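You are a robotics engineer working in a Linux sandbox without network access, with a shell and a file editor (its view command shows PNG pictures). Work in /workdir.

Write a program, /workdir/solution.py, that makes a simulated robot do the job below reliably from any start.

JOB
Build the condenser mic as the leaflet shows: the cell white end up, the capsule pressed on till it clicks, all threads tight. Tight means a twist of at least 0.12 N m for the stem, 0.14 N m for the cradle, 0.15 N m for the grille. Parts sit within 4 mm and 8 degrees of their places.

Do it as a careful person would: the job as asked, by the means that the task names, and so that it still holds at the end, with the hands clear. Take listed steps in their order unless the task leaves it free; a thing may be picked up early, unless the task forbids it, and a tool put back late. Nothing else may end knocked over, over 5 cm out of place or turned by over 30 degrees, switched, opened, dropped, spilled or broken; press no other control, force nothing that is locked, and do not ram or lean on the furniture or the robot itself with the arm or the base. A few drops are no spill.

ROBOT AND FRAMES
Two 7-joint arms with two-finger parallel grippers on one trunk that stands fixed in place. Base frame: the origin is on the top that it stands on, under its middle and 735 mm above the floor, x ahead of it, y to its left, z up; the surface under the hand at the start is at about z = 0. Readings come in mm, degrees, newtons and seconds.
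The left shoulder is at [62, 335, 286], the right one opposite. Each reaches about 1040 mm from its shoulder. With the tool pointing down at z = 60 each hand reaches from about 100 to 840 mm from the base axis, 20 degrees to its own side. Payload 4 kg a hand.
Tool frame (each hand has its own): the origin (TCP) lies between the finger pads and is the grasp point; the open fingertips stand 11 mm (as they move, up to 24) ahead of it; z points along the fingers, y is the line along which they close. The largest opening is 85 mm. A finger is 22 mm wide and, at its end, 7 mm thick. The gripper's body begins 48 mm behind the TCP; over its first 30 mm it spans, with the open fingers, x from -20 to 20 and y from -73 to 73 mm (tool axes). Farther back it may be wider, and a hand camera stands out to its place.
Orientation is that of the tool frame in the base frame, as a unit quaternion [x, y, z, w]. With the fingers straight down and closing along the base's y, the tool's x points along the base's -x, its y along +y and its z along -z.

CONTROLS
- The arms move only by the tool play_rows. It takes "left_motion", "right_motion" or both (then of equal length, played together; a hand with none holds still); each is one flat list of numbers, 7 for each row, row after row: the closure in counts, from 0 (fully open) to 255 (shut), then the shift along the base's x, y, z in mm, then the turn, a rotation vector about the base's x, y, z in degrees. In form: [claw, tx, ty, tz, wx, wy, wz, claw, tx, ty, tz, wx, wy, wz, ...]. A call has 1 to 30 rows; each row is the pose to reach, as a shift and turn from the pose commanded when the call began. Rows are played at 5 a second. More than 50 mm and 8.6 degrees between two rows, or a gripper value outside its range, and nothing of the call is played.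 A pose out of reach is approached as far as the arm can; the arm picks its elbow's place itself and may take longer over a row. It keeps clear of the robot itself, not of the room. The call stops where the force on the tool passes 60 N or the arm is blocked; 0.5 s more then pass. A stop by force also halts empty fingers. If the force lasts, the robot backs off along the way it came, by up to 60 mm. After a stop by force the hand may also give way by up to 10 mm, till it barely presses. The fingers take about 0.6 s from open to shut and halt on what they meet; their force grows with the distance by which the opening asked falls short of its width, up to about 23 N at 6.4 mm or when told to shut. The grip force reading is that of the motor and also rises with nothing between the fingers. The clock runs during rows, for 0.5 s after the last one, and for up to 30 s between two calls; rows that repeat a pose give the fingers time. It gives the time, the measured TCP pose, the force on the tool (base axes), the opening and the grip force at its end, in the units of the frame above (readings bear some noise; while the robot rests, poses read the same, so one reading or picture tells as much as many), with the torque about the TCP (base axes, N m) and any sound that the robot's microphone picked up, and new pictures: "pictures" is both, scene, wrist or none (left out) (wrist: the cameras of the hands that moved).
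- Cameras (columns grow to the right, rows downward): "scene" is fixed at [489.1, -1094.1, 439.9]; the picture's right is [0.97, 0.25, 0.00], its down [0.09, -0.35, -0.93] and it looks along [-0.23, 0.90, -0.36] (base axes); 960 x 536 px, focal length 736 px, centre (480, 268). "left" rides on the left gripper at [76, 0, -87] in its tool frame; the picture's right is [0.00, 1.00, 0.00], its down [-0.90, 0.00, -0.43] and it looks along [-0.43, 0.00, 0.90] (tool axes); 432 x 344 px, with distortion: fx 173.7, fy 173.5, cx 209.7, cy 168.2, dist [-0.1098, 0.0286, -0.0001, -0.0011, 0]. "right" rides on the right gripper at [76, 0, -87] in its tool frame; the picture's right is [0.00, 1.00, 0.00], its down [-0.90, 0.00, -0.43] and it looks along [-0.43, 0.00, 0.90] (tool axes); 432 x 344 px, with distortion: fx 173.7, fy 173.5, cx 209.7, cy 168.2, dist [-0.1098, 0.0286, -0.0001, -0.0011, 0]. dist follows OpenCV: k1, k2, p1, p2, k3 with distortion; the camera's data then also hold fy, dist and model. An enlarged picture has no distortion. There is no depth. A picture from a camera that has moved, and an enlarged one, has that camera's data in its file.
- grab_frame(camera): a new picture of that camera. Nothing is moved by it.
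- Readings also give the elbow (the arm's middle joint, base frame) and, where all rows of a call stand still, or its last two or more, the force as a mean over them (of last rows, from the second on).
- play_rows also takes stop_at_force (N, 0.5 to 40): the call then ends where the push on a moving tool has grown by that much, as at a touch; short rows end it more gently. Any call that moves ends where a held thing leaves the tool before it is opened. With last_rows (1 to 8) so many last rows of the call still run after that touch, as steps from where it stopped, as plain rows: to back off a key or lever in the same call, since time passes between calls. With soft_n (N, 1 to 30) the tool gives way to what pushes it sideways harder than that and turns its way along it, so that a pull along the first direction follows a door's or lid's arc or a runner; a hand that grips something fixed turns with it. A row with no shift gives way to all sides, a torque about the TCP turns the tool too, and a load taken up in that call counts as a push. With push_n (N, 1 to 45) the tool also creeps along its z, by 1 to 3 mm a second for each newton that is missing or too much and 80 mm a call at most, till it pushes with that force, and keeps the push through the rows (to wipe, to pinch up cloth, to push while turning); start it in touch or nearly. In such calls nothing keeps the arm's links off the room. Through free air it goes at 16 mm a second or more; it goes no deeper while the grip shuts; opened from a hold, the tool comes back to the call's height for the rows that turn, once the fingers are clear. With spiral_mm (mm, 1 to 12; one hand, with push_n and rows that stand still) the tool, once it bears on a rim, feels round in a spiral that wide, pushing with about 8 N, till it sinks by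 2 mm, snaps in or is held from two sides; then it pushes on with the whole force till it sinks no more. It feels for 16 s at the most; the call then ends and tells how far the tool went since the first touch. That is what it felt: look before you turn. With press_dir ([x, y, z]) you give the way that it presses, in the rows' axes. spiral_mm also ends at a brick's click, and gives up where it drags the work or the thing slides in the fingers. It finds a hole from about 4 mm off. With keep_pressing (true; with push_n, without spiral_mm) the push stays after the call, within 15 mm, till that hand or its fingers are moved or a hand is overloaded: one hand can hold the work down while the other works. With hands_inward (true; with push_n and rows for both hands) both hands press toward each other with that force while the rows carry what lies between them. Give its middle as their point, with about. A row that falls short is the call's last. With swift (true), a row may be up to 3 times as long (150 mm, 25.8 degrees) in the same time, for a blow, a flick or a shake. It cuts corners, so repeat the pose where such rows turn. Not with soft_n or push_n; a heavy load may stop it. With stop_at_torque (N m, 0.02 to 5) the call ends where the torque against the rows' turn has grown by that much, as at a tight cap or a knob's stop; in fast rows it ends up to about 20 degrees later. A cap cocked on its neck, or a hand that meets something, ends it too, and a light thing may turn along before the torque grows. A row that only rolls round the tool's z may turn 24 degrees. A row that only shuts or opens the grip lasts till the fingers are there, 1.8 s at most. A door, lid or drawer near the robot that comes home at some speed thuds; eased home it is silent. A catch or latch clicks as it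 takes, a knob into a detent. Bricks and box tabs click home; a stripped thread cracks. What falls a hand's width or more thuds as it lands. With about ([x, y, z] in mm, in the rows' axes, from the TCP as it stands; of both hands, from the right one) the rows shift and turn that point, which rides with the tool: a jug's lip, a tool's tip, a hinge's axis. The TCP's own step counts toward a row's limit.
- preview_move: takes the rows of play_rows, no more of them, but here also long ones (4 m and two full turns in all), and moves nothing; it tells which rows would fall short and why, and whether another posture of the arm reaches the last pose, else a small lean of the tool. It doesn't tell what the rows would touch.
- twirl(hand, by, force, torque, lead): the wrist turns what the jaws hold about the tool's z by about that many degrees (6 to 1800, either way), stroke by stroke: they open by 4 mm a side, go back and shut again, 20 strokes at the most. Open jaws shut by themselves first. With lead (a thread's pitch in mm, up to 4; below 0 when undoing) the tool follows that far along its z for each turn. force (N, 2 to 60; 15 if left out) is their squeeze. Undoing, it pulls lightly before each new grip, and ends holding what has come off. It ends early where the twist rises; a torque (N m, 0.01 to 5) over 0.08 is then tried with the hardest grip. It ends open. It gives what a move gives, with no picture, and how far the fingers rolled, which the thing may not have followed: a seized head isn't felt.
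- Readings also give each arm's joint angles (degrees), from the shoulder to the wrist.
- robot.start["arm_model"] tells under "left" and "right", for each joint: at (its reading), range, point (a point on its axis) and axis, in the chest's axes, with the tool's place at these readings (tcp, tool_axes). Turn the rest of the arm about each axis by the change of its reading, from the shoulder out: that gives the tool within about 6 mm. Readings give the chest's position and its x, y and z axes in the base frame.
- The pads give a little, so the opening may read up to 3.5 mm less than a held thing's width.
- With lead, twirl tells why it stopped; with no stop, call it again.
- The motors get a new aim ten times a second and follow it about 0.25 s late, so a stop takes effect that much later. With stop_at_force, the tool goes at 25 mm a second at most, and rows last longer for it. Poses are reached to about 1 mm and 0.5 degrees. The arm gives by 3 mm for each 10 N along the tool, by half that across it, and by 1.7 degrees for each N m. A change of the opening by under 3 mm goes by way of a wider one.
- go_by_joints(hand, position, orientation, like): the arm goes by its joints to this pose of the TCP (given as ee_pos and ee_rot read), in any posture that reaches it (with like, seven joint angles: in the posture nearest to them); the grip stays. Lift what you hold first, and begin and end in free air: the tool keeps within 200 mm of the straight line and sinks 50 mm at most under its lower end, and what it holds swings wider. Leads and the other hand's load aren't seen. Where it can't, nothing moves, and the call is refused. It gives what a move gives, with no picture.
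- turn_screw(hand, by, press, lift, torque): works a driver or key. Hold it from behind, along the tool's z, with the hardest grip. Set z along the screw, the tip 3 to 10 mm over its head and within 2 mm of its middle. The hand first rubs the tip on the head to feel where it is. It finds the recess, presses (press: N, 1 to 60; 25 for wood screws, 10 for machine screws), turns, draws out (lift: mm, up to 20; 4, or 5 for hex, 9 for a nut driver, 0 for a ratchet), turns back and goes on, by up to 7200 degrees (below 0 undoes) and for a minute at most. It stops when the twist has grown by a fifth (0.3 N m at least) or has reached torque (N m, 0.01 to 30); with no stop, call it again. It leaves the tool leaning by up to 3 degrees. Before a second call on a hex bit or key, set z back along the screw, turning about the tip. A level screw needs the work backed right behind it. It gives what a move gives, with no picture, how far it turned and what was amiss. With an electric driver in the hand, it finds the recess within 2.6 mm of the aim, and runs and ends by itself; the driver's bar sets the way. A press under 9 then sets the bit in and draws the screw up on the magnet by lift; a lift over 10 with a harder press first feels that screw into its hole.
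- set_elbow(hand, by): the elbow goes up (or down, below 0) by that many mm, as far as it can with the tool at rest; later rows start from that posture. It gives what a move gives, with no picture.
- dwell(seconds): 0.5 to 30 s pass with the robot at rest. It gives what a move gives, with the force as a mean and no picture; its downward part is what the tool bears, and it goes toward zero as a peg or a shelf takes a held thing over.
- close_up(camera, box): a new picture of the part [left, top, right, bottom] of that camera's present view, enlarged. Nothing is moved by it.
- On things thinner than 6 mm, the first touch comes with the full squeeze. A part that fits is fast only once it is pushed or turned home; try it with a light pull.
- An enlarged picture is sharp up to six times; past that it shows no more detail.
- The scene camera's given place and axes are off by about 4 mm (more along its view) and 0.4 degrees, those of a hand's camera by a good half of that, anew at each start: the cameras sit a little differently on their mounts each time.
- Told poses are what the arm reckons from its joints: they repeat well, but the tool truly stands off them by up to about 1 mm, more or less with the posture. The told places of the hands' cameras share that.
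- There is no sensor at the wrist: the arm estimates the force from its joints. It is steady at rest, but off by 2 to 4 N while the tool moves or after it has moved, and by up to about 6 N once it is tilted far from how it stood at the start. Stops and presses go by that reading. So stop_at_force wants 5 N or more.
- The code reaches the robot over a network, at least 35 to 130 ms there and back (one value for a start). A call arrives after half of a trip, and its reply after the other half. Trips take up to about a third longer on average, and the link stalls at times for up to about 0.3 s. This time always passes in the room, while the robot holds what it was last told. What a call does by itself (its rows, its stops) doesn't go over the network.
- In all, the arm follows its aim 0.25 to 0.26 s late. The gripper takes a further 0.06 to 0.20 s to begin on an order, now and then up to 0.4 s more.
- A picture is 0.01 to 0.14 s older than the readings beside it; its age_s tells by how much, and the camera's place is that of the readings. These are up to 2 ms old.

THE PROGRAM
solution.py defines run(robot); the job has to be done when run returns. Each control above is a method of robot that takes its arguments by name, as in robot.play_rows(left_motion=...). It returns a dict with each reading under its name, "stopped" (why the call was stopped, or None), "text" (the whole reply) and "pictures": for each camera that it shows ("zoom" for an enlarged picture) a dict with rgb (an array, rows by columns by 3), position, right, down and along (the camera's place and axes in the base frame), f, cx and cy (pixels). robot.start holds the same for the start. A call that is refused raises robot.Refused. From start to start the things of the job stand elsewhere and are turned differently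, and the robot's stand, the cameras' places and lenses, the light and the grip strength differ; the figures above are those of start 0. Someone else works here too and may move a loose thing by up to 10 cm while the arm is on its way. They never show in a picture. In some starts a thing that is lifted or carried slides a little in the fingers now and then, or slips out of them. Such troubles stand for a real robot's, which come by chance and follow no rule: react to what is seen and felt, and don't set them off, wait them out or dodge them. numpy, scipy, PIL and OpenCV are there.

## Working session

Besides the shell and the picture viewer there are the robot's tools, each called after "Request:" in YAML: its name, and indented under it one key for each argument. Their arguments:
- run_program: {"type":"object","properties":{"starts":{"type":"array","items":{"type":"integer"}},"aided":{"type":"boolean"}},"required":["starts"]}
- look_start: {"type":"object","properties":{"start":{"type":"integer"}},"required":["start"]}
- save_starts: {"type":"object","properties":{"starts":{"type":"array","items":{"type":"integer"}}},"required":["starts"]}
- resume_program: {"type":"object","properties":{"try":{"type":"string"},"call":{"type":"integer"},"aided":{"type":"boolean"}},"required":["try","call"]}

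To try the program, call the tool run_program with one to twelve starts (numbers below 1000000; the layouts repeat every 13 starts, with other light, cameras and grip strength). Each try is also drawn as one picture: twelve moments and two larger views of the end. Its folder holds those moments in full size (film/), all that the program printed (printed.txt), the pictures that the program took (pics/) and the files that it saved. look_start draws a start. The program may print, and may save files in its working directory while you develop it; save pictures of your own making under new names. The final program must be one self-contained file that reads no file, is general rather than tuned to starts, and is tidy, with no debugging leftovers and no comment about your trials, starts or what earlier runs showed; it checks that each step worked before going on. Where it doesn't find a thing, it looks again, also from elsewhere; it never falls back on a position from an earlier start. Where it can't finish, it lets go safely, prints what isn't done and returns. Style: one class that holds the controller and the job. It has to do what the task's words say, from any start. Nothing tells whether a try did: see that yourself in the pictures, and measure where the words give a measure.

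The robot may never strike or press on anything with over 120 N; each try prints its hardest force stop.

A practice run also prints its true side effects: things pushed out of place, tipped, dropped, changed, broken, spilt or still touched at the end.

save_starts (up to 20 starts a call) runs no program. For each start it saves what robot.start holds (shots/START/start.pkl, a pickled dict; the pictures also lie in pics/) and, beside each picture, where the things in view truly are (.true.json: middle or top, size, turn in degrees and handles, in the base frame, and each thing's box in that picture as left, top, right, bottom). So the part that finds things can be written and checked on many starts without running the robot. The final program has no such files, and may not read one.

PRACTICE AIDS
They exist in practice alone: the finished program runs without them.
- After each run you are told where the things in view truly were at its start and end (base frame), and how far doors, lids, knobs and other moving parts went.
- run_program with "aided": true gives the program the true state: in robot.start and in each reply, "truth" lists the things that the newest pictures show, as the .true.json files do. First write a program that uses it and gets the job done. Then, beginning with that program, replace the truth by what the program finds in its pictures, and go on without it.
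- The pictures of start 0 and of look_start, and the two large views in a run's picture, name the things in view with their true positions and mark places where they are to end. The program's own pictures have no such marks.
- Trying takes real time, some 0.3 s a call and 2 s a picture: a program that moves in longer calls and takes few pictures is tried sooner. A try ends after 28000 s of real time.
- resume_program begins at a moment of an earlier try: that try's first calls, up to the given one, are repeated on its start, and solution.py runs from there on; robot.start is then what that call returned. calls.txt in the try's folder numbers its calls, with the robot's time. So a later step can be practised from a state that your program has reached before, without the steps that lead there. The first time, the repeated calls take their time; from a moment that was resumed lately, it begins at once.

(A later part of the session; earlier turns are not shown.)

```bash
cd /workdir/dev; cat src/10_head.py src/20_kit.py src/30_geometry.py src/40_shapes.py
```

```text
"""Builds the condenser microphone that the leaflet shows.

One hand does the assembly and finds everything with its own camera: the known shapes of the
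parts are fitted to the edges and colours in its pictures. A part that lies, leans or can't be
taken from straight above is first stood up on a free spot. The other hand fetches what the first
can't reach and holds the body while the grille is tightened.

Lengths are in mm, angles in degrees, forces in N, twists in N m.
"""
import functools
import heapq
import itertools
import re
from types import SimpleNamespace as Record

import cv2
import numpy as np
from scipy import ndimage
from scipy.spatial.transform import Rotation

HANDS = ("left", "right")
OTHER = {"left": "right", "right": "left"}
UP = np.array([0.0, 0.0, 1.0])
CORNERS = np.array([(x, y, z) for x in (-1, 1) for y in (-1, 1) for z in (-1, 1)])
OPEN = 85.1
PICTURE = np.array([432, 344])
CAMERA = Record(offset=(75.7, 0, -87.4), turn=(-20, -20, 88.3))  # as drawn, in the tool frame

# ---------------------------------------------------------------------------------------------
# The kit. A round thing is an outline of (radius, height, finish up to the next corner), from the
# middle of its underside round to the middle of its top. Blocks are (middle, half sizes).
# ---------------------------------------------------------------------------------------------
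OUTLINES = {
    "stem": [(0, 12, "bore"), (4.8, 12, "bore"), (4.8, 0, "steel"), (10.3, 0, "steel"),
             (10.3, 12, "steel"), (9.45, 12.4, "steel"), (9.45, 39.5, "steel"), (4, 40.3, "steel"),
             (4, 48.2, "steel"), (3.05, 49, "steel"), (0, 49, None)],
    "cradle": [(4.3, 11, "dark"), (4.3, 0, "dark"), (26.8, 0, "dark"), (26.8, 36, "dark"),
               (21.7, 36, "dark"), (21.7, 11, "dark"), (4.3, 11, None)],
    "body": [(0, 0, "brass"), (21.05, 0, "brass"), (21.05, 69.1, "brass"), (16.5, 70.3, "gold"),
             (16.5, 80.3, "gold"), (7.5, 81, "bore"), (7.5, 40, "bore"), (0, 40, None)],
    "cell": [(0, 0, "steel"), (7.05, 0, "green"), (7.05, 36, "white"), (7.05, 49, "white"),
             (2.7, 49.2, "steel"), (2.7, 50.7, "steel"), (0, 50.7, None)],
    "capsule": [(0, 10, "bore"), (7.5, 10, "bore"), (7.5, 0, "white"), (12.8, 0, "white"),
                (12.8, 9.6, "gold"), (12.95, 17.8, "gold"), (10.65, 19, "gold"), (0, 19, None)],
    "head": [(0, 80.3, "gold"), (16.5, 80.3, "gold"), (12.8, 81, "white"), (12.8, 90.6, "gold"),
             (12.95, 98.8, "gold"), (10.65, 100, "gold"), (0, 100, None)],  # the body's top and the capsule
    "ring": [(17.3, 0, "red"), (21.55, 0, "red"), (21.55, 3.2, "red"), (17.3, 3.9, "red"),
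             (17.3, 0, None)],
    "grille": [(0, 40, "bore"), (16.8, 40, "bore"), (16.8, 0, "steel"), (21.45, 0, "steel"),
               (21.45, 9.5, "steel"), (21.45, 43.3, "steel"), (18.2, 47.2, "steel"), (0, 49, None)],
    "filter": [(0, 3, "dark"), (32, 3, "dark"), (32, 0, "dark"), (36, 0, "dark"), (36, 8, "dark"),
               (32, 8, "dark"), (32, 5, "dark"), (0, 5, None)],
    "foot": [(0, 0, "dark"), (64.3, 0, "dark"), (64.3, 11.2, "dark"), (61, 14, "dark"),
             (11.3, 14, "dark"), (11.3, 18, "dark"), (5, 18, "steel"), (5, 28.5, "steel"),
             (4.1, 29.4, "steel"), (0, 29.4, None)],
}
BLOCKS = {
    "foot": [((0, -49.4, 26), (10.6, 8.4, 13.3)), ((0, -49.4, 39.4), (5.15, 3.15, 0.01))],
    "socket": [((0, -49.4, 39.3), (10.6, 8.4, 0.01)), ((0, -49.4, 39.4), (5.15, 3.15, 0.01))],
    "filter": [((0, -95, 4), (4.6, 59, 2.6))],
    "board": [((0, 0, 4.5), (280, 90, 4.5)), ((220, 45, 22), (15, 13, 13)),
              ((110, -55, 16), (11, 11, 7)), ((245, -45, 13), (6, 25, 4))],
    "leaflet": [((0, 0.5, 148.5), (210, 0.5, 148.5))],
}
LINES = {"fingers": [((x0, side * y0, z0), (x1, side * y1, z1)) for side in (-1, 1)
                     for x0, y0, z0, x1, y1, z1 in ((11.5, 44.15, -25, 11.5, 44.15, 5),
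                                                    (11.5, 49.25, -25, 11.5, 49.25, 5),
                                                    (-11.1, 43, -14, -11.1, 43, 5),
                                                    (-6, 43, 10.45, 6, 43, 10.45),
                                                    (11.5, 44.7, -27.8, 11.5, 48.7, -27.8))],
         "leaflet": [((-201.3, 0, 7.4), (201.3, 0, 7.4))]
                    + [((x, 0, 7.4), (x, 0, 240)) for x in (-201.3, 201.3)]}
SPACING = {"fingers": 1.0, "socket": 1.0, "head": 1.0, "board": 8.0, "leaflet": 8.0}
# Each finish's tones beside those of the table's wood, and their spread
FINISHES = {
    "wood": ((-0.1, 0, 0), (0.35, 0.035, 0.05)),
    "blue": ((-0.4, -0.33, 0.39), (0.35, 0.045, 0.045)),
    "paper": ((0.2, -0.07, 0.14), (0.3, 0.025, 0.03)),
    "white": ((0.1, -0.09, 0.16), (0.35, 0.05, 0.06)),
    "steel": ((0.1, -0.12, 0.21), (0.4, 0.05, 0.06)),
    "brass": ((-0.1, -0.03, 0.0), (0.5, 0.06, 0.14)),
    "gold": ((-0.25, 0.07, -0.62), (0.45, 0.1, 0.25)),
    "green": ((-0.8, -0.55, -0.1), (0.35, 0.2, 0.18)),
    "red": ((-0.5, 0.9, 0.33), (0.45, 0.3, 0.1)),
    "dark": ((-1.4, -0.12, 0.21), (0.45, 0.06, 0.09)),
    "bore": ((-1.6, 0, -0.1), (0.5, 0.2, 0.4)),
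}
MIRRORS = ("steel", "brass", "gold")
ODDS_SCALE = 50  # log odds are kept as small whole numbers
LOOSE = ("cradle", "body", "grille", "cell", "capsule", "ring", "stem")  # the plainest to see first
LEAFLET_LEAN = 29.4
BOARD_HALF = np.array([280.0, 90.0])
BOARD_TOP = 9.0
WALL = 430.0  # nothing reaches farther behind the board's middle line than this

# Where the ring and the pop filter are kept on the board: base and turn
HOLDERS = {"ring": ((245, -45, 17), (0, 0, 0)), "filter": ((220, 49, 163), (90, 0, 0))}
FILTER_TIP = np.array([0.0, -154.0, 4.0])
SOCKET = np.array([0.0, -49.4, 0.0])

# The leaflet's steps: what each part goes on, and how high its lower end stands over the foot's
# underside as it meets that, once it is past the rim, as it is let go and in the end.
STEPS = {
    "stem": Record(on="foot", meets=29.4, inside=27.2, rests=24, ends=18),
    "cradle": Record(on="stem", meets=67, inside=65.4, rests=63, ends=58),
    "body": Record(on="cradle", meets=94, inside=80, rests=69, ends=69),
    "cell": Record(on="body", meets=150, inside=135, rests=116, ends=109),
    "capsule": Record(on="body", meets=160, inside=156, rests=150, ends=150),
    "ring": Record(on="body", meets=150, inside=147.5, rests=143, ends=139),
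    "grille": Record(on="body", meets=150, inside=148.4, rests=146, ends=143),
    "filter": Record(on="foot", meets=39.4, inside=19, rests=14.5, ends=14.5),
}
# A thread is tightened in steps of `creep` till it lastingly takes `twist`. The fingers slip on the
# thin stem soon above its twist, but the cradle's passes through it and tightens it further.
THREADS = {
    "stem": Record(pitch=1.5, creep=8.0, twist=0.13),
    "cradle": Record(pitch=1.25, creep=1.5, twist=0.3),
    "grille": Record(pitch=1.0, creep=1.5, twist=0.3),
}
# How a part is gripped: its width, the stretch of its flank that the pads may hold, and how high
# the fingertips stand on it when it is taken from above: at best, and where there is less room.
GRIPS = {
    "stem": Record(width=18.9, flank=(13, 39.5), tips=(16.8,)),
    "cradle": Record(width=53.8, flank=(0, 36), tips=(16.4,)),
    "body": Record(width=42.1, flank=(0, 69), tips=(41, 43)),
    "cell": Record(width=14.1, flank=(0, 49), tips=(34, 37)),
    "capsule": Record(width=25.7, flank=(0, 18), tips=(3.5, 6.5)),
    "ring": Record(width=43.0, flank=(0, 3.5), tips=(-3, -1, 1.3)),
    "grille": Record(width=42.9, flank=(0, 43), tips=(28,)),
    "filter": Record(width=8.0),
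}
PLAY = 12.0  # how much wider than a part the fingers open
HOVER = 65.0  # how far back along the fingers the hand stands for its first close look
LIFT = 50.0
SPINS = 48  # grasps are tried from so many sides
STROKE = 220.0
WRIST_END = 140.0
TIME_LIMIT = 2400.0  # no new attempt is begun after so many seconds


# ---------------------------------------------------------------------------------------------
# Geometry
# ---------------------------------------------------------------------------------------------
def norm(v):
    return np.linalg.norm(v, axis=-1)


def unit(v):
    v = np.asarray(v, float)
    return v / np.maximum(norm(v), 1e-9)[..., None]


def turn(vector):
    """The matrix of a rotation vector in degrees (or of a stack of them)."""
    return Rotation.from_rotvec(np.array(vector, float), degrees=True).as_matrix()


def turn_between(start, end):
    """The rotation vector that takes the axes `start` to the axes `end`."""
    return Rotation.from_matrix(end @ start.T).as_rotvec(degrees=True)


def angle_between(a, b):
    return np.degrees(np.arccos(np.clip(np.sum(unit(a) * unit(b), -1), -1, 1)))


def turn_onto(start, end):
    """The matrix of the least turn that takes one direction to another."""
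    return turn(unit(np.cross(start, end) + 1e-12) * angle_between(start, end)[..., None])


def heading(angle):
    a = np.radians(angle)
    return np.stack([np.cos(a), np.sin(a), 0 * a], -1)


def axes_along(z):
    """Some axes (as columns) whose third is z."""
    z = unit(z)
    helper = np.where(np.abs(z[..., :1]) < 0.9, [1.0, 0, 0], [0, 1.0, 0])
    y = unit(np.cross(z, helper))
    return np.stack([np.cross(y, z), y, z], -1)


def fingers_down(yaw):
    """Tool axes with the fingers down and the camera's side toward the heading `yaw`."""
    x = heading(np.asarray(yaw, float))
    z = np.broadcast_to(-UP, x.shape)
    return np.stack([x, np.cross(z, x), z], -1)


def box(centre, axes, half):
    return Record(round=False, centre=np.asarray(centre, float), axes=axes, half=np.array(half))


def rod(start, end, radius):
    start, end = np.asarray(start, float), np.asarray(end, float)
    return Record(round=True, centre=(start + end) / 2, axes=axes_along(end - start),
                  half=np.array([radius, radius, norm(end - start) / 2]))


def distance(solid, points):
    """Signed distance of points from a box or a rod."""
    local = (points - solid.centre) @ solid.axes
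    if solid.round:
        excess = np.stack([np.hypot(local[..., 0], local[..., 1]), np.abs(local[..., 2])], -1)
        excess -= solid.half[1:]
    else:
        excess = np.abs(local) - solid.half
    return norm(np.maximum(excess, 0)) + np.minimum(excess.max(-1), 0)


def gap(solids, points, radii):
    """The least gap between the solids and a cloud of balls (last axis), for each cloud."""
    least = np.full(points.shape[:-2], 1e3)
    if least.size:
        flat = points.reshape(-1, 3)
        low, high = flat.min(0) - 120, flat.max(0) + 120
        for solid in solids:
            reach = np.abs(solid.axes) @ solid.half
            if np.all(solid.centre + reach > low) and np.all(solid.centre - reach < high):
                least = np.minimum(least, (distance(solid, points) - radii).min(-1))
    return least


def placed(points, position, axes):
    """Points given in a frame, for a pose of that frame or a stack of poses."""
    return np.asarray(position)[..., None, :] + points @ np.swapaxes(axes, -1, -2)


def tool_poses(held, bases, axes):
    """The tool poses that bring a thing given in the tool frame to a pose or a stack of poses."""
    tool = axes @ held.axes.T
    return bases - tool @ held.base, tool


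def tip_reach(opening):
    """How far the fingertips stand ahead of the TCP."""
    return np.sqrt(57.15 ** 2 - (opening / 2 - 5.5) ** 2) - 32.8


def finger_solids(position, axes, opening):
    """The fingers and the palm, as they hide things from the hand's camera."""
    y, tip = opening / 2, tip_reach(opening)
    blocks = [((0, y + 3.5, tip - 19), (11.5, 3.5, 19)), ((0, y + 9, tip - 25), (8, 5, 19)),
              ((0, y + 20, tip - 52), (14, 20, 16)), ((0, 37, -70), (20, 37, 20))]
    return [box(position + axes @ (np.array(centre) * (1, side, 1)), axes, half)
            for centre, half in blocks for side in (-1, 1)]


def hand_balls(opening):
    """The gripper, its camera and the wrist as balls in the tool frame: x, y, z, radius."""
    y, tip = opening / 2, tip_reach(opening)
    finger = [(x, y + dy, tip, 0) for x in (-11, 0, 11) for dy in (0, 7)]
    finger += [(x, y + 3.5, tip - back, 3.5) for x in (-7.5, 0, 7.5) for back in (4, 11, 19, 28)]
    finger += [(x, y + 7, tip - back, 6.5) for x in (-5, 5) for back in (11, 20, 29, 37)]
    finger += [(x, y + dy, tip - back, 9) for x in (-6, 6) for dy, back in ((9, 44), (18, 47))]
    for t in (0, 0.33, 0.67, 1):
        outer = np.interp(t, (0, 1), (y + 26, 57)), np.interp(t, (0, 1), (tip - 50, -62 - 0.6 * y))
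        inner = np.interp(t, (0, 1), (y + 7, 13)), np.interp(t, (0, 1), (tip - 44, -75))
        finger += [(x, *outer, 10) for x in (-6, 6)] + [(x, *inner, 7) for x in (-13, 13)]
    side = finger + [(0, 8, -68, 20), (0, 22, -86, 23), (-42, 7, -95, 16), (-42, 7, -111, 16),
                     (80, 6, -100, 22), (58, 28, -151, 23)]
    middle = [(50, 0, -118, 12), (58, 0, -151, 23), (0, 0, -125, 41), (0, 0, -155, 45)]
    middle += [(0, 0, z, 50) for z in (-190, -230, -270, -310)]
    balls = np.vstack([side, np.array(side) * [1, -1, 1, 1], middle])
    balls[:, 3] += np.clip(0.07 * (tip - 20 - balls[:, 2]), 0, 8)
    return balls


# ---------------------------------------------------------------------------------------------
# The arms
# ---------------------------------------------------------------------------------------------
def arm_from(model, chest, chest_axes):
    """An arm's joints and tool in the base frame, restated for all joints at zero."""
    arm = Record(points=np.array(model["point"]) @ chest_axes + chest,
                 axes=unit(np.array(model["axis"]) @ chest_axes),
                 tcp=np.array(model["tcp"]) @ chest_axes + chest,
                 tool=(np.array(model["tool_axes"]) @ chest_axes).T,
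                 limits=np.array(model["range"]))
    arm.tcp, arm.tool, arm.points, arm.axes = forward(arm, -np.array(model["at"]))
    arm.signs = np.sign([arm.axes[i, 1 if i % 2 else 2] for i in range(7)])
    arm.shoulder = np.append(arm.points[0, :2], arm.points[1, 2])
    arm.lengths = np.diff([arm.points[1, 2], arm.points[3, 2], arm.points[5, 2], arm.tcp[2]])
    return arm


def forward(arm, angles):
    """TCP, tool axes, joint places and joint axes for a posture or a stack of postures."""
    angles = np.asarray(angles, float)
    rotation = np.broadcast_to(np.eye(3), angles.shape[:-1] + (3, 3))
    shift = np.zeros(angles.shape[:-1] + (3,))
    points, axes = [], []
    for i, (point, axis) in enumerate(zip(arm.points, arm.axes)):
        points.append(rotation @ point + shift)
        axes.append(rotation @ axis)
        rotation = rotation @ turn(angles[..., i, None] * axis)
        shift = points[-1] - rotation @ point
    return rotation @ arm.tcp + shift, rotation @ arm.tool, np.stack(points, -2), np.stack(axes, -2)


def inverse(arm, positions, axes, flipped=False):
    """Elbow-up postures for a stack of tool poses, and how far each stays from the joints' ends."""
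    upper, fore, hand = arm.lengths
    aim = np.array(positions, float)
    for _ in range(2):
        wrist = aim - hand * axes[:, :, 2] - arm.shoulder
        span = norm(wrist)
        bend = np.arccos(np.clip((span ** 2 - upper ** 2 - fore ** 2) / (2 * upper * fore), -1, 1))
        swing = np.arctan2(wrist[:, 1], wrist[:, 0])
        lean = (np.arctan2(norm(wrist[:, :2]), wrist[:, 2])
                - np.arctan2(fore * np.sin(bend), upper + fore * np.cos(bend)))
        forearm = Rotation.from_euler("ZY", np.c_[swing, lean + bend]).as_matrix()
        rest = np.swapaxes(forearm, 1, 2) @ axes @ arm.tool.T
        way = -1 if flipped else 1
        roll = np.arctan2(way * rest[:, 1, 2], way * rest[:, 0, 2])
        pitch = way * np.arccos(np.clip(rest[:, 2, 2], -1, 1))
        twist = np.arctan2(way * rest[:, 2, 1], -way * rest[:, 2, 0])
        angles = np.degrees(np.c_[swing, lean, 0 * lean, bend, roll, pitch, twist]) * arm.signs
        aim += np.clip(positions - forward(arm, angles)[0], -20, 20)
    room = np.minimum(angles - arm.limits[:, 0], arm.limits[:, 1] - angles)
    return angles, (room - [10, 8, 0, 3, 15, 6, 20] - [0, 0, 0, 12, 0, 0, 0]
                    * (angles < 60)).min(1)


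def link_balls(points):
    """Centres of balls along the upper arm and the forearm, from the joints' places."""
    t = np.linspace(0, 1, 7)[:, None]
    shoulder, elbow, wrist = (points[..., i, None, :] for i in (1, 3, 5))
    return np.concatenate([shoulder + t[2:] * (elbow - shoulder), elbow + t[1:] * (wrist - elbow)], -2)


TRUNK = [rod((0, 0, 0), (0, 0, 90), 50), box((-29, 0, 96), np.eye(3), (98, 36, 13)),
         rod((-15, 0, 100), (-245, 0, 1100), 30)]
LINK_RADIUS = 55.0


# ---------------------------------------------------------------------------------------------
# Things: a name from the kit, a base point and axes
# ---------------------------------------------------------------------------------------------
def thing_at(name, base, axes):
    return Record(name=name, base=np.array(base, float), axes=axes)


def out_of_frame(thing, position, axes):
    """A thing given in a frame, restated in the frame outside that."""
    return thing_at(thing.name, position + axes @ thing.base, axes @ thing.axes)


def into_frame(thing, position, axes):
    return thing_at(thing.name, (thing.base - position) @ axes, axes.T @ thing.axes)


def end_of(thing):
    """The end of a part that goes in first, and the direction that is to point up."""
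    if thing.name == "filter":
        return thing.base + thing.axes @ FILTER_TIP, thing.axes[:, 1]
    return thing.base, thing.axes[:, 2]


@functools.cache
def outline_of(name):
    return np.array([corner[:2] for corner in OUTLINES.get(name, [(0, 0)])], float)


def size_of(name):
    """A round thing's radius and length."""
    return outline_of(name).max(0)


def middle_of(thing):
    return thing.base + thing.axes[:, 2] * size_of(thing.name)[1] / 2


def end_for_end(thing, shift=0.0):
    """A round thing the other way round, with its middle shifted along its axis."""
    base = 2 * middle_of(thing) - thing.base + shift * thing.axes[:, 2]
    return thing_at(thing.name, base, thing.axes * (1, -1, -1))


def ring_of(count):
    return heading(np.arange(count) * 360 / count)


@functools.cache
def section_of(name):
    """The inside of an outline as a picture, four pixels to the mm."""
    section = np.zeros((400, 400), np.uint8)
    cv2.fillPoly(section, [np.round(np.where(outline_of(name) == 0, (-9, 0), outline_of(name)) * 4
                                    + (0, 8)).astype(np.int32)], 1)
    return cv2.erode(section, np.ones((3, 3))) > 0


def is_hidden(name, points, eye):
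    """Which of its own points a thing hides from an eye, all in the thing's frame."""
    steps = np.geomspace(1, 90, 28)[:, None, None]
    sight = points + steps * unit(eye - points)
    radius = np.clip(np.round(4 * norm(sight[..., :2])), 0, 399).astype(int)
    height = np.clip(np.round(4 * sight[..., 2] + 8), 0, 399).astype(int)
    hidden = section_of(name)[height, radius]
    for centre, half in BLOCKS.get(name, []):
        hidden |= np.all(np.abs(sight - centre) < np.array(half) - 0.15, -1)
    return hidden.any(0)


@functools.cache
def creases_of(name, spacing):
    """Points along a thing's own edges, and the edges' directions."""
    points, directions = [np.zeros((0, 3))], [np.zeros((0, 3))]
    for radius, height in np.unique(outline_of(name), axis=0):
        if radius:
            ring = ring_of(max(12, int(2 * np.pi * radius / spacing)))
            points.append(radius * ring + height * UP)
            directions.append(np.cross(UP, ring))
    lines = list(LINES.get(name, []))
    for centre, half in BLOCKS.get(name, []):
        lines += [(centre + a * half, centre + b * half) for a in CORNERS for b in CORNERS
                  if np.sum(a < b) == 1 and np.all(a <= b)]
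    for start, end in np.array(lines, float):
        count = int(norm(end - start) / spacing) + 1
        points.append(start + (np.arange(count)[:, None] + 0.5) / count * (end - start))
        directions.append(np.tile(unit(end - start), (count, 1)))
    return np.vstack(points), np.vstack(directions)


def edges_of(name, eye, spacing):
    """The edges and flanks of a thing that an eye sees, in the thing's frame."""
    points, directions = ([part] for part in creases_of(name, spacing))
    outline, far = outline_of(name), max(norm(eye[:2]), 1e-3)
    for (radius, low), (next_radius, high) in zip(outline, outline[1:]):
        if abs(radius - next_radius) < 0.2 and high > low + 2 and radius < far:
            heights = np.arange(low + 1, high, spacing)[:, None]
            for side in (-1, 1):
                angle = np.arctan2(eye[1], eye[0]) + side * np.arccos(radius / far)
                points.append(radius * heading(np.degrees(angle)) + heights * UP)
                directions.append(UP + 0 * heights)
    points, directions = np.vstack(points), np.vstack(directions)
    seen = ~is_hidden(name, points, eye)
    return points[seen], directions[seen]


@functools.cache
def skin_of(name):
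    """Patches of a round thing's surface: middles, normals, areas and finishes."""
    patches = []
    for (*start, finish), (*end, _) in zip(OUTLINES[name], OUTLINES[name][1:]):
        side = np.subtract(end, start)
        spacing = 2.5 + size_of(name)[0] / 7
        count = int(norm(side) / spacing) + 1
        for radius, height in start + (np.arange(count)[:, None] + 0.5) / count * side:
            ring = ring_of(max(5, int(2 * np.pi * radius / spacing)))
            area = 2 * np.pi * radius * norm(side) / count / len(ring)
            patches += [(radius * out + height * UP, unit(side[1] * out - side[0] * UP), area, finish)
                        for out in ring]
    return tuple(np.array(column) for column in zip(*patches))


@functools.cache
def skin_seen(name, slant, skip):
    """The patches that an eye sees from `slant` degrees off the axis, toward the thing's x."""
    points, normals, areas, finishes = (column[::skip] for column in skin_of(name))
    toward = turn((0, slant, 0)) @ UP
    facing = normals @ toward
    seen = (facing > 0.15) & ~is_hidden(name, points, 400 * toward)
    return Record(points=points[seen], areas=(areas * facing)[seen],
                  mirrored=(2 * facing[:, None] * normals - toward)[seen],
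                  is_mirror=np.isin(finishes[seen], MIRRORS),
                  finishes=np.array([list(FINISHES).index(finish) for finish in finishes[seen]]))


@functools.cache
def rods_of(name):
    """A round thing as a stack of rods: (low end, high end, radius) for each."""
    outline, rods = outline_of(name), []
    for (radius, low), (next_radius, high) in zip(outline, outline[1:]):
        if high > low:
            radius = max(radius, next_radius)
            if rods and rods[-1][2] - radius < 2:
                rods[-1] = (rods[-1][0], high, max(radius, rods[-1][2]))
            elif radius:
                rods.append((low, high, radius))
    return rods


def solids_of(thing):
    axis = thing.axes[:, 2]
    solids = [rod(thing.base + low * axis, thing.base + high * axis, radius)
              for low, high, radius in rods_of(thing.name)]
    return solids + [box(thing.base + thing.axes @ centre, thing.axes, half)
                     for centre, half in BLOCKS.get(thing.name, [])]


@functools.cache
def shell_of(name):
    """Points on the outside of a thing, close enough together to stand for it."""
    points = [radius * ring_of(12) + height * UP for low, high, radius in rods_of(name)
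              for height in np.linspace(low, high, int((high - low) / 12) + 2)]
    points += [np.vstack([share * size_of(name)[0] * ring_of(8) for share in (0.3, 0.65)])]
    points += [centre + CORNERS * half * (1, share, 1) for centre, half in BLOCKS.get(name, [])
               for share in (0.3, 0.65, 1)]
    return np.vstack(points)


def balls_of(thing):
    points = placed(shell_of(thing.name), thing.base, thing.axes)
    return np.c_[points, np.zeros(len(points))]


def ground_height(board, points):
    """The height of what is under points: the table, the board, the ring's bar or the foot."""
    local, height = (points - board.base) @ board.axes, np.zeros(points.shape[:-1])
    for centre, half in (BLOCKS["board"][0], BLOCKS["board"][-1]):
        height[np.all(np.abs(local - centre)[..., :2] < half[:2], -1)] = centre[2] + half[2]
    if board.foot:
        _, top, radius = rods_of("foot")[0]
        height[norm((points - board.foot.base)[..., :2]) < radius] = board.foot.base[2] + top
    return height


def resting_bases(name, board, middles, axes):
    """The bases of a thing let down on the ground, for stacks of places and axes."""
    bases = middles - axes[..., 2] * size_of(name)[1] / 2
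    shell = placed(shell_of(name), bases, axes)
    return bases + (ground_height(board, shell) - shell[..., 2]).max(-1)[..., None] * UP
```

```bash
cd /workdir/dev; cat src/45_sight.py src/47_find.py src/48_grasps.py
```

```text
# ---------------------------------------------------------------------------------------------
# Pictures
# ---------------------------------------------------------------------------------------------
def tones(rgb):
    """Brightness, redness and blueness on a log scale, where light only shifts the first."""
    red, green, blue = np.moveaxis(np.log(np.asarray(rgb, np.float32) + 12), -1, 0)
    return np.stack([(red + green + blue) / 3, red - green, blue - green], -1)


def view_of(picture, eye, axes):
    """A picture with its camera, and with the strength and direction of its edges."""
    view = Record(tones=tones(cv2.GaussianBlur(picture["rgb"].astype(np.float32), (0, 0), 0.8)),
                  eye=eye, axes=axes, f=picture["f"], centre=np.array([picture["cx"], picture["cy"]]) - 0.5,
                  blind=np.zeros(picture["rgb"].shape[:2], np.float32))
    across, down = (cv2.Sobel(view.tones, -1, *way, scale=1 / 8) * (1, 1.5, 1.5) for way in ((1, 0), (0, 1)))
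    grain = np.median(np.sum(across ** 2 + down ** 2, -1))
    view.edges = np.stack([np.sum(across ** 2 - down ** 2, -1), np.sum(2 * across * down, -1)], -1)
    view.edges = cv2.GaussianBlur((view.edges / (6 * grain + 3e-4)).astype(np.float32), (0, 0), 0.7)
    return view


def project(view, points):
    local = (points - view.eye) @ view.axes
    return view.centre + view.f * local[..., :2] / np.maximum(local[..., 2:], 1)


def sample(image, pixels, outside=0.0):
    """An image's values at pixels, in their arrangement."""
    flat = pixels.reshape(-1, 2).astype(np.float32)
    padded = np.vstack([flat, np.zeros((-len(flat) % 1024 + 1024, 2), np.float32)]).reshape(-1, 1024, 2)
    values = cv2.remap(image, padded, None, cv2.INTER_LINEAR, borderValue=(outside,) * 4)
    return values.reshape(-1, *image.shape[2:])[:len(flat)].reshape(pixels.shape[:-1] + image.shape[2:])


def doubled(normal):
    """A direction in a picture at twice its angle, the way that a view's edges are kept."""
    across, down = np.moveaxis(normal, -1, 0)
    return np.stack([across ** 2 - down ** 2, 2 * across * down], -1)


def edge_clues(view, thing, blur):
    """Compares a thing's edges with a picture's, looking `blur` mm to either side.

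    Gives for each edge point: where it is, the direction in which it was sought, how far off the
    picture's edge lies (mm), how sure that is (0 to 1), and the blur that was used.
    """
    eye = (view.eye - thing.base) @ thing.axes
    spacing = SPACING.get(thing.name, 2.0)
    points, directions = edges_of(thing.name, eye, spacing)
    points, directions = placed(points, thing.base, thing.axes), directions @ thing.axes.T
    seen = sample(view.blind, project(view, points), outside=1) < 0.01
    points, directions = points[seen], directions[seen]
    across = unit(np.cross(directions, points - view.eye))
    pixels = project(view, points)
    tangent = unit(project(view, points + 0.1 * directions) - pixels)
    normal = tangent[:, ::-1] * (1, -1)
    scale = np.sum((project(view, points + 0.1 * across) - pixels) * normal, -1) * 10
    width = np.maximum(blur * np.abs(scale), 0.9)
    steps = np.linspace(-3, 3, 2 * int(np.clip(4 * width.max(initial=0), 8, 60)) + 1)
    tensor = sample(view.edges, pixels[:, None] + (width[:, None] * steps)[..., None] * normal[:, None])
    energy = np.maximum(np.sum(tensor * doubled(normal)[:, None], -1), 0)
    crest = ndimage.maximum_filter1d(energy, 5 if blur * view.f > 600 else 7, axis=1)
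    clue = (energy / (crest + 1e-6)) ** 4 * crest / (crest + 1) * np.exp(-steps ** 2 / 2)
    offset = (clue @ steps) / (clue.sum(1) + 1e-6) * width / scale
    return points, across, offset, clue.max(1, initial=0), width / np.abs(scale)


def refine(thing, views, slack, blurs=(3, 2, 1.2, 0.7, 0.4, 0.2, 0.2), pivot=None):
    """Moves a thing till its edges lie on those in the pictures, and notes their support.

    `slack` is how far it may be from where it is given: three shifts and three turns about the
    pivot, or six such rows for any other six ways to move.
    """
    slack = np.diag(slack) if np.ndim(slack) == 1 else np.array(slack)
    pivot = middle_of(thing) if pivot is None else pivot
    fitted, moved = thing_at(thing.name, thing.base, thing.axes), np.zeros(len(slack))
    for blur in np.repeat(blurs, 2):
        points, across, offset, sure, width = map(np.concatenate, zip(
            *(edge_clues(view, fitted, blur) for view in views)))
        lever = points - pivot - (moved @ slack)[:3]
        effect = np.c_[across, np.radians(np.cross(lever, across))] @ slack.T
        weight = (sure / width) ** 2 / 2
        moved += np.linalg.solve(effect.T * weight @ effect + np.eye(len(slack)),
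                                 1.3 * effect.T @ (weight * offset) - moved)
        shift, rotation = (moved @ slack)[:3], turn((moved @ slack)[3:])
        fitted.base, fitted.axes = pivot + shift + rotation @ (thing.base - pivot), rotation @ thing.axes
    fitted.support = sure.sum() / (len(sure) + 10)
    fitted.evidence = np.sum(sure - 0.25) * SPACING.get(thing.name, 2.0)
    return fitted


def likeness(tones_seen, finishes):
    """How like each of some finishes (along a new last axis) tones are, given beside the wood's."""
    means, spreads = np.float32([FINISHES[finish] for finish in finishes]).swapaxes(0, 1)
    return np.exp(-0.5 * np.square((tones_seen[..., None, :] - means) / spreads).sum(-1))


def add_colours(view, wood):
    """Notes for each pixel how much likelier each finish is there than the bare table or board."""
    view.tones -= np.float32(wood)
    like = likeness(view.tones, FINISHES) + 0.1
    view.odds = np.int8(np.round(ODDS_SCALE * np.log(like / like[..., :2].max(-1, keepdims=True))))
    view.known = view.blind.copy()
    return view


def paint(view, mask, solids, margin=1.0):
    """Marks where solids show in a picture."""
    for solid in solids:
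        corners = np.vstack([ring_of(16) + UP, ring_of(16) - UP]) if solid.round else CORNERS
        corners = placed(corners * (solid.half + margin), solid.centre, solid.axes)
        depth = (corners - view.eye) @ view.axes[:, 2]
        if depth.max() > 20:
            near = depth < 20
            share = ((depth[~near, None] - 20) / (depth[~near, None] - depth[near]))[..., None]
            cut = corners[~near, None] + share * (corners[near] - corners[~near, None])
            pixels = project(view, np.vstack([corners[~near], cut.reshape(-1, 3)]))
            cv2.fillConvexPoly(mask, cv2.convexHull(np.round(pixels).astype(np.int32)), 1)


def showing(views, point, reach):
    """The views that show something within `reach` of a point."""
    return [view for view in views if is_in_view(view, point, reach)]


def is_in_view(view, points, reach):
    depth = (points - view.eye) @ view.axes[:, 2]
    size = np.array(view.blind.shape[::-1])
    beyond = (np.abs(project(view, points) - size / 2) - size / 2).max(-1)
    return (depth > 30) & (beyond * depth < 1.3 * reach * view.f)


def seen_as(views, points, finishes):
    """For each view and point, how like one of the finishes it looks; NaN where it isn't seen."""
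    return np.array([np.where(sample(view.known, project(view, points), outside=1) < 0.01,
                              likeness(sample(view.tones, project(view, points)), finishes).max(-1), np.nan)
                     for view in views])


def grid(xs, ys, z=0.0):
    return np.stack(np.broadcast_arrays(np.asarray(xs)[None], np.asarray(ys)[:, None], z), -1)


def wood_tones(views):
    """The table's tones: the commonest that has the board's blue beside it."""
    pixels = np.vstack([view.tones[::4, ::4][view.blind[::4, ::4] == 0] for view in views])
    pixels = pixels[pixels[:, 0] > np.median(pixels[:, 0]) - 0.6]
    bins = np.arange(-1, 1.001, 0.02)
    counts = ndimage.gaussian_filter(np.histogram2d(pixels[:, 1], pixels[:, 2], [bins, bins])[0], 1)
    blue = ndimage.shift(counts, -np.array(FINISHES["blue"][0][1:]) / 0.02, order=1)
    hue = bins[list(np.unravel_index(np.argmax(counts * blue), counts.shape))] + 0.01
    return np.median(pixels[norm(pixels[:, 1:] - hue) < 0.05], 0)


def find_board(views):
    """The blue board, with its y pointing away from the robot, or None."""
    places = grid(np.arange(-400, 1200, 8), np.arange(-1000, 1000, 8), BOARD_TOP)
    blue, wood = (np.nansum(seen_as(views, places, [finish]), 0) for finish in ("blue", "wood"))
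    votes = np.clip(blue - wood, -1, 1).astype(np.float32)
    stencil = grid(np.arange(-320, 321, 8), np.arange(-320, 321, 8))
    best, board = 250, None
    for yaw in range(0, 180, 2):
        inside = np.all(np.abs(stencil @ turn(yaw * UP))[..., :2] < BOARD_HALF, -1)
        score = cv2.filter2D(votes, -1, inside.astype(np.float32), borderType=cv2.BORDER_CONSTANT)
        if score.max() > best:
            best, centre = score.max(), places.reshape(-1, 3)[score.argmax()] * (1, 1, 0)
            away = np.sign(heading(yaw + 90.0) @ centre)
            board = thing_at("board", centre, turn((yaw + 90 - 90 * away) * UP))
    if board:
        board = refine(board, views, (15, 15, 0, 0, 0, 3), blurs=(10, 6, 4, 2, 1, 0.5))
        board.foot = None
    return board


def find_leaflet(views, board):
    """The leaning sheet behind the board, or None."""
    inside = grid(np.arange(-204, 205, 17), np.arange(4, 120, 14)).reshape(-1, 3)[:, (0, 2, 1)]
    around = np.array([(x, 0, z) for x in (-222, -216, 216, 222) for z in range(4, 120, 10)]
                      + [(x, 0, z) for x in range(-204, 205, 17) for z in (-4, -10)])
    sheet, signs = np.vstack([inside, around]), np.r_[np.ones(len(inside)), -np.ones(len(around))]
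    papers = [likeness(view.tones, ("paper", "wood")) @ np.float32((1, -1)) * (1 - view.known) for view in views]
    leaflet = thing_at("leaflet", board.base + board.axes @ (0, 170, 0), board.axes)
    for step, count in ((10, 10), (3, 4)):
        steps = step * np.arange(-count, count + 1)
        bases = placed(grid(1.6 * steps, steps).reshape(-1, 3), leaflet.base, board.axes)
        best, start = 40, leaflet.axes[:, 0]
        for yaw in 0.4 * steps[np.abs(steps) < 70]:
            along = turn(yaw * UP) @ start
            axes = np.stack([along, np.cross(UP, along), UP], -1) @ turn((-LEAFLET_LEAN, 0, 0))
            score = sum(sample(paper, project(view, placed(sheet, bases, axes))) @ signs
                        for view, paper in zip(views, papers))
            if score.max() > best:
                best, leaflet = score.max(), thing_at("leaflet", bases[score.argmax()], axes)
        if best == 40:
            return None
    return refine(leaflet, views, (5, 5, 0, 0, 0, 2), blurs=(3, 2, 1, 0.5), pivot=leaflet.base)


def find_heaps(views, board):
    """Rods that stand for whatever else lies on the table and is bigger than any part."""
    places = placed(grid(np.arange(-640, 641, 4), np.arange(-280, 400, 4), 8.0), board.base, board.axes)
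    bare = np.fmax.reduce(seen_as(views, places, ["wood", "blue"]), 0)
    room = 4 * ndimage.distance_transform_edt(ndimage.binary_closing(bare < 0.05, iterations=2))
    pieces = ndimage.label(room > 10)[0]
    room[~np.isin(pieces, pieces[room > 40])] = 0
    heaps = []
    while room.max() > 12 and len(heaps) < 40:
        centre, radius = places.reshape(-1, 3)[room.argmax()] * (1, 1, 0), room.max()
        heaps.append(rod(centre, centre + min(1.6 * radius, 130) * UP, radius))
        room[norm((places - centre)[..., :2]) + room < 1.15 * radius + 12] = 0
    return heaps


def aspects(name, view, bases, directions):
    """Sorts poses of a round thing by the slant at which a view shows them.

    Gives for each slant the poses' numbers, and their axes with x toward the eye.
    """
    middles = bases + directions * size_of(name)[1] / 2
    shown = np.flatnonzero(is_in_view(view, middles, norm(size_of(name))))
    along, toward = directions[shown], unit(view.eye - middles[shown])
    slants = np.round(angle_between(along, toward) / 10) * 10
    side = unit(np.cross(along, toward) + 1e-6)
    axes = np.stack([np.cross(side, along), side, along], -1)
    return [(slant, shown[slants == slant], axes[slants == slant]) for slant in set(slants)]


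def colour_evidence(name, views, bases, directions, skip=1):
    """How well the pictures' colours speak for a round thing, for stacks of bases and axis directions.

    With `skip`, only one in so many patches of its surface is looked at.
    """
    evidence = np.zeros(len(bases))
    for view in views:
        for slant, these, axes in aspects(name, view, bases, directions):
            skin = skin_seen(name, slant, skip)
            local = np.float32(view.axes.T @ axes) @ np.float32(skin.points.T)
            local += np.float32((bases[these] - view.eye) @ view.axes)[..., None]
            column, row = (np.clip(float(view.f) * local[:, i] / local[:, 2] + float(view.centre[i] + 0.5),
                                   0, view.known.shape[1 - i] - 1).astype(int) for i in (0, 1))
            inside = (np.minimum(column, row) > 0) & (column + 1 < view.known.shape[1]) & (row + 1 < len(view.known))
            patches = view.odds[row, column, skin.finishes] * (inside - inside * view.known[row, column])
            # Metal that mirrors the table looks like the table.
            shows_table = skin.is_mirror & (axes[:, 2] @ skin.mirrored.T < 0.25)
            evidence[these] += np.where(shows_table, np.maximum(patches, 0) / 2, patches) @ skin.areas
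    return evidence / ODDS_SCALE


def edge_evidence(name, views, bases, directions):
    """How well the pictures' edges, softened, speak for a round thing in each of a stack of poses."""
    evidence = np.zeros(len(bases))
    for view in views:
        soft = cv2.GaussianBlur(view.edges * ((1 - view.known) / (norm(view.edges) + 1))[..., None], (0, 0), 3.5)
        for slant, these, axes in aspects(name, view, bases, directions):
            points, ways = edges_of(name, turn((0, slant, 0)) @ (400 * UP), 8.0)
            pixels, ahead = (project(view, placed(each, bases[these], axes)) for each in (points, points + ways))
            normal = unit(ahead - pixels)[..., ::-1] * (1, -1)
            evidence[these] += np.sum(sample(soft, pixels) * doubled(normal), (1, 2))
    return evidence


def stances(name, board, places):
    """The places and axis directions that a part may rest in. It only leans next to a step in the ground."""
    anywhere = [UP, -UP, *ring_of(24), *unit(ring_of(16) + 0.3 * UP), *unit(ring_of(16) - 0.3 * UP)]
    leaning = [side * turn(lean * way) @ UP for side in (1, -1) for lean in (14, 27) for way in ring_of(4)]
    around = ground_height(board, places[:, None] + (size_of(name)[0] + 4) * ring_of(24))
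    kinds = (places, anywhere), (places[around.max(1) > ground_height(board, places)], leaning)
    return (np.vstack([np.repeat(where, len(ways), 0) for where, ways in kinds]),
            np.vstack([np.tile(ways, (len(where), 1)) for where, ways in kinds]) @ board.axes.T)


def settle_on_edges(guess, views):
    """Fits a part as it stands on flat ground, or freely where it lies or leans, and scores it."""
    is_standing = abs(guess.axes[2, 2]) > 0.999
    slack = (5, 5, 0.5, 0, 0, 0) if is_standing else (5, 5, 2, 8, 8, 8)
    fitted = refine(guess, views, slack, (3, 2, 1.2, 0.7, 0.4))
    colours = colour_evidence(guess.name, views, fitted.base[None], fitted.axes[None, :, 2])[0]
    fitted.score = (colours + 8 * fitted.evidence) * (1 if fitted.axes[2, 2] > 0.99999 else 0.92)
    return fitted


def rested(name, board, middles, directions):
    """The bases of a part let down on the ground in a long stack of places and axis directions."""
    batches = zip(*(np.array_split(stack, len(middles) // 2000 + 1) for stack in (middles, directions)))
    return np.vstack([resting_bases(name, board, where, axes_along(ways)) for where, ways in batches])


def in_batches(evidence_of, bases, directions):
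    batches = zip(*(np.array_split(stack, len(bases) // 8000 + 1) for stack in (bases, directions)))
    return np.concatenate([evidence_of(*batch) for batch in batches])


def best_fit(name, views, bases, directions, evidence):
    """Fits a part from those of a stack of poses that have the most evidence. Gives the best fit, or None."""
    middles, stands = bases + directions * size_of(name)[1] / 2, np.abs(directions[:, 2]) > 0.999
    top, tried, fits = evidence.max(), np.zeros(len(bases)), []
    while len(fits) < 10 and evidence.max() > 0.35 * top > 0:
        i = evidence.argmax()
        near = showing(views, middles[i], size_of(name).sum())
        fits.append(settle_on_edges(thing_at(name, bases[i], axes_along(directions[i])), near))
        alike = (angle_between(directions, directions[i]) < 25) & (stands == stands[i])
        apart = norm((middles - middles[i])[:, :2])
        tried += apart < 30
        evidence[alike & (apart < 10) | (tried > 4)] = 0
    return max(fits, key=lambda fit: fit.score, default=None)


def find_by_colour(name, views, board, places):
    """The likeliest pose of a loose part with its middle over one of the places, or None."""
    radius, length = size_of(name)
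    finishes = set(skin_of(name)[3]) - {"brass", "bore"}
    heights = np.arange(5, length + 15, 12)[:, None, None] * UP
    hints = [seen_as(views, places + height, finishes) > 0.3 for height in heights]
    hints = np.any([hint.sum(0) >= min(len(views), 2 if len(views) > 8 else 1) for hint in hints], 0)
    reach = int(max(radius, length / 3) / norm(places[0, 1] - places[0, 0])) | 1
    middles, directions = stances(name, board, places[ndimage.uniform_filter(hints.astype(float), reach + 2) > 0.1])
    if not len(middles):
        return None
    bases = rested(name, board, middles, directions)
    rough = in_batches(functools.partial(colour_evidence, name, views, skip=7), bases, directions)
    bases, directions = (stack[np.argsort(-rough)[:4000]] for stack in (bases, directions))
    evidence = colour_evidence(name, views, bases, directions) * np.where(np.abs(directions[:, 2]) > 0.999, 1.25, 1)
    return best_fit(name, views, bases, directions, evidence * (evidence > 40))


def find_by_edges(name, views, board, places):
    """The same for a part that looks like the table. It is only sought where edges show at its height."""
    places = places[::2, ::2]
    busy = sum(sample(cv2.blur(np.float32(norm(view.edges) > 1) * (1 - view.known), (55, 55)),
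                      project(view, places + size_of(name)[0] * UP)) for view in views)
    middles, directions = stances(name, board, places.reshape(-1, 3)[np.argsort(-busy, None)[:1500]])
    bases = rested(name, board, middles, directions)
    return best_fit(name, views, bases, directions,
                    in_batches(functools.partial(edge_evidence, name, views), bases, directions))


def find_foot(views, board, places, axes):
    """The likeliest pose of the foot with its middle over one of the places, if in doubt with these axes."""
    places = places.reshape(-1, 3)
    on_board = np.all(np.abs((places - board.base) @ board.axes)[:, :2] < BOARD_HALF, -1)
    bases = places * (1, 1, 0) + BOARD_TOP * on_board[:, None] * UP
    base = bases[colour_evidence("foot", views, bases, UP + 0 * bases, skip=5).argmax()]
    views = showing(views, base, 60)
    if not views:
        return None
    base = refine(thing_at("foot", base, axes), views, (8, 8, 0, 0, 0, 0), (6, 4, 2, 1)).base
    turns = [axes @ turn(yaw * UP) for yaw in range(0, 360, 6)]
    marks = [sum(edge_clues(view, thing_at("socket", base, turned), 1.5)[3].sum() for view in views)
             for turned in turns]
    fits = [refine(thing_at("foot", base, start), views, (3, 3, 0, 0, 0, 3))
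            for start in (axes, turns[np.argmax(marks)])]
    return fits[1] if fits[1].evidence > 1.05 * fits[0].evidence else fits[0]


def fit_at_rest(guess, views, board):
    """Fits a part whose place is known to a few mm. One view doesn't tell its height or its lean."""
    rest = resting_bases(guess.name, board, middle_of(guess), guess.axes)
    start = thing_at(guess.name, rest if abs(rest[2] - guess.base[2]) < 3.5 else guess.base, guess.axes)
    return refine(start, views, (4, 4, 0.05, 0, 0, 4 * (abs(guess.axes[2, 2]) < 0.999)))


def tool_slack(axes, slack):
    """Shifts along and turns about the tool's axes, as ways to move for `refine`."""
    return np.diag(slack) @ np.kron(np.eye(2), axes.T)


def fit_in_hand(held, views, position, axes):
    """Fits a part between the pads: as it was gripped, unless it shows clearly better as having slid."""
    def fit(sunk, swung, slack, blurs):
        swing = turn(swung * axes[:, 1])
        start = thing_at(held.name, pivot + swing @ (held.base + sunk * axes[:, 2] - pivot), swing @ held.axes)
        return refine(start, views, tool_slack(axes, slack), blurs, pivot)

    pivot = position + 12 * axes[:, 2]
    firm = fit(0, 0, (0.7, 0.15, 0.4, 0.3, 0.5, 0.1), (1, 0.6, 0.4, 0.2, 0.2))
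    slid = max((fit(sunk, swung, (2, 0.3, 4, 3, 4, 2), (3, 2, 1.2, 0.7, 0.4, 0.2, 0.2))
                for sunk in (0, -6, 6, 12, 18) for swung in (0, -12, 12)), key=lambda each: each.evidence)
    return slid if slid.support > 1.2 * firm.support and slid.evidence > firm.evidence else firm


def fit_filter_in_hand(held, views, position, axes):
    """Fits the pop filter, which the camera sees edge-on, by where its dark shape ends."""
    def rise_at(points, outward, spread):
        """How much brighter it is just outside of points in the tool frame than just inside."""
        across = points[:, None, None] + np.outer(spread, (0, 1, 0))[:, None]
        steps = outward[:, None, None] * np.array([0.25, 0.5, 0.9, 1.4])[:, None]
        outside, inside = (np.fmax.reduce([
            sample(np.exp(view.tones[..., 0]), project(view, position + (across + side * steps) @ axes.T), np.nan)
            for view in views]) for side in (1, -1))
        return np.nan_to_num(outside - inside).mean((1, 2))

    local, eye = into_frame(held, position, axes), (views[0].eye - position) @ axes
    middle, radius = middle_of(local), size_of("filter")[0]
    slides = grid(np.arange(-6, 6, 0.15), np.arange(-5, 25, 0.25)).reshape(-1, 3)[:, (0, 2, 1)]
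    back = (eye - middle - slides) * (1, 0, 1)
    slant = np.degrees(np.arccos(radius / norm(back)))[:, None]
    rims = [np.einsum("nij,nj->ni", turn(side * slant * (0, 1, 0)), unit(back)) for side in (-1, 1)]
    rises = sum(rise_at(middle + slides + radius * rim, rim, (-2.7, 2.7)) for rim in rims)
    centre = middle + slides[np.argmax(rises - 0.5 * np.abs(slides[:, 0]) - 0.1 * np.abs(slides[:, 2]))]
    swings = turn(np.arange(-8, 8, 0.04)[:, None] * (0, 1, 0))
    corners = centre + swings @ (end_of(local)[0] - middle + (BLOCKS["filter"][0][1][0], 0, 0))
    rises = rise_at(corners, unit(np.cross((0, 1, 0), corners - eye)), (-1.2, 0, 1.2))
    swing = swings[rises.argmax()]
    found = out_of_frame(thing_at("filter", centre + swing @ (local.base - middle), swing @ local.axes),
                         position, axes)
    fit = refine(found, views, tool_slack(axes, (0, 0.3, 0, 0.4, 0, 0.2)),
                 (1, 0.6, 0.4, 0.2, 0.2), pivot=position + 12 * axes[:, 2])
    fit.support *= rises.max() > 8
    return fit


def is_white_end_up(cell, view):
    """Whether the cell's flank is greener at its lower end than at its upper end."""
    side = unit(np.cross(np.cross(cell.axes[:, 2], view.eye - cell.base), cell.axes[:, 2]))
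    spots = cell.base + 7 * side + np.array([[5, 7, 9, 11], [40, 42, 44, 46]])[..., None] * cell.axes[:, 2]
    low, high = np.median(sample(view.tones[..., 1], project(view, spots)), 1)
    return low < high


# ---------------------------------------------------------------------------------------------
# Grasps: stacks of tool poses in a part's frame
# ---------------------------------------------------------------------------------------------
def spun(positions, axes, count):
    """Each pose turned round the z axis in so many steps, along a new last axis of the stack."""
    spins = turn(np.arange(count)[:, None] * 360 / count * UP)
    return np.einsum("sij,...j->...si", spins, positions), spins @ axes[..., None, :, :]


def on_thing(thing, positions, axes):
    """Poses given in a thing's frame, in the base frame."""
    return thing.base + positions @ thing.axes.T, thing.axes @ axes


@functools.cache
def top_grasps(name):
    """The grasps from above with which a part is put on. Only a thread needs them quite straight."""
    tip = tip_reach(GRIPS[name].width)
    if name == "filter":
        axes = np.array([[[1.0, 0, 0], [0, 0, -1], [0, 1, 0]], [[-1, 0, 0], [0, 0, -1], [0, -1, 0]]])
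        return np.array([(0, 13 + tip, 4)] * 2), axes
    deep, *shallow = GRIPS[name].tips
    kinds = [(0, deep)] + list(itertools.product((0, -10, 10, -14, 14), shallow))
    slants, heights = np.array(kinds).T[..., None]
    axes = turn(slants * (0, 1, 0)) @ fingers_down(0)
    positions = heights * UP - tip * axes[:, :, 2] - slants / 4 * axes[:, :, 0]
    positions, axes = spun(positions, axes, SPINS)
    return positions.reshape(-1, 3), axes.reshape(-1, 3, 3)


@functools.cache
def slanted_grasps(name):
    """Grasps across a round part's flank from its +x side, and how weak each is.

    Each row has one direction of the hand; its columns are places of the pads on the flank.
    """
    grip, length = GRIPS[name], size_of(name)[1]
    tip, balls = tip_reach(grip.width), hand_balls(grip.width + PLAY)
    heights, depths = grid(np.interp((0.3, 0.5, 0.7, 0.85), (0, 1), grip.flank),
                           (-2.5, 0, 2.5, 5, 9, 15)).reshape(-1, 3).T[:2, :, None]
    axes = np.array([[turn((0, slant, 0)) @ fingers_down(yaw)] * len(depths)
                     for slant in np.arange(0, 181, 7.5) for yaw in (0, 180)])
    positions = heights * UP + (depths - tip) * axes[..., 2]
    flank = np.linspace(*grip.flank, 40)
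    line = (flank[:, None] * UP - positions[..., None, :]) @ axes
    on_pad = (np.abs(line[..., 0]) < 10.8) & (np.abs(line[..., 2] - tip + 18.5) < 18.3)
    contact = on_pad.mean(-1) * np.ptp(flank)
    off_balance = np.abs(on_pad @ flank / np.maximum(on_pad.sum(-1), 1) - length / 2)
    free = gap(solids_of(thing_at(name, (0, 0, 0), np.eye(3))), placed(balls[:, :3], positions, axes), balls[:, 3])
    weakness = 2 * np.maximum(20 - contact, 0) + 2 * np.maximum(8 - depths[:, 0], 0) + off_balance
    return positions, axes, np.where((contact > min(9.5, 0.55 * np.ptp(flank))) & (free > 2), weakness, np.inf)


def centred(held):
    """A part in the tool frame, as the shutting pads leave it."""
    middle, axis = middle_of(held), held.axes[:, 2]
    squared = turn_onto(axis, axis * ((0, 1, 0) if held.name == "filter" else (1, 0, 1)))
    return thing_at(held.name, middle * (1, 0, 1) + squared @ (held.base - middle), squared @ held.axes)
```

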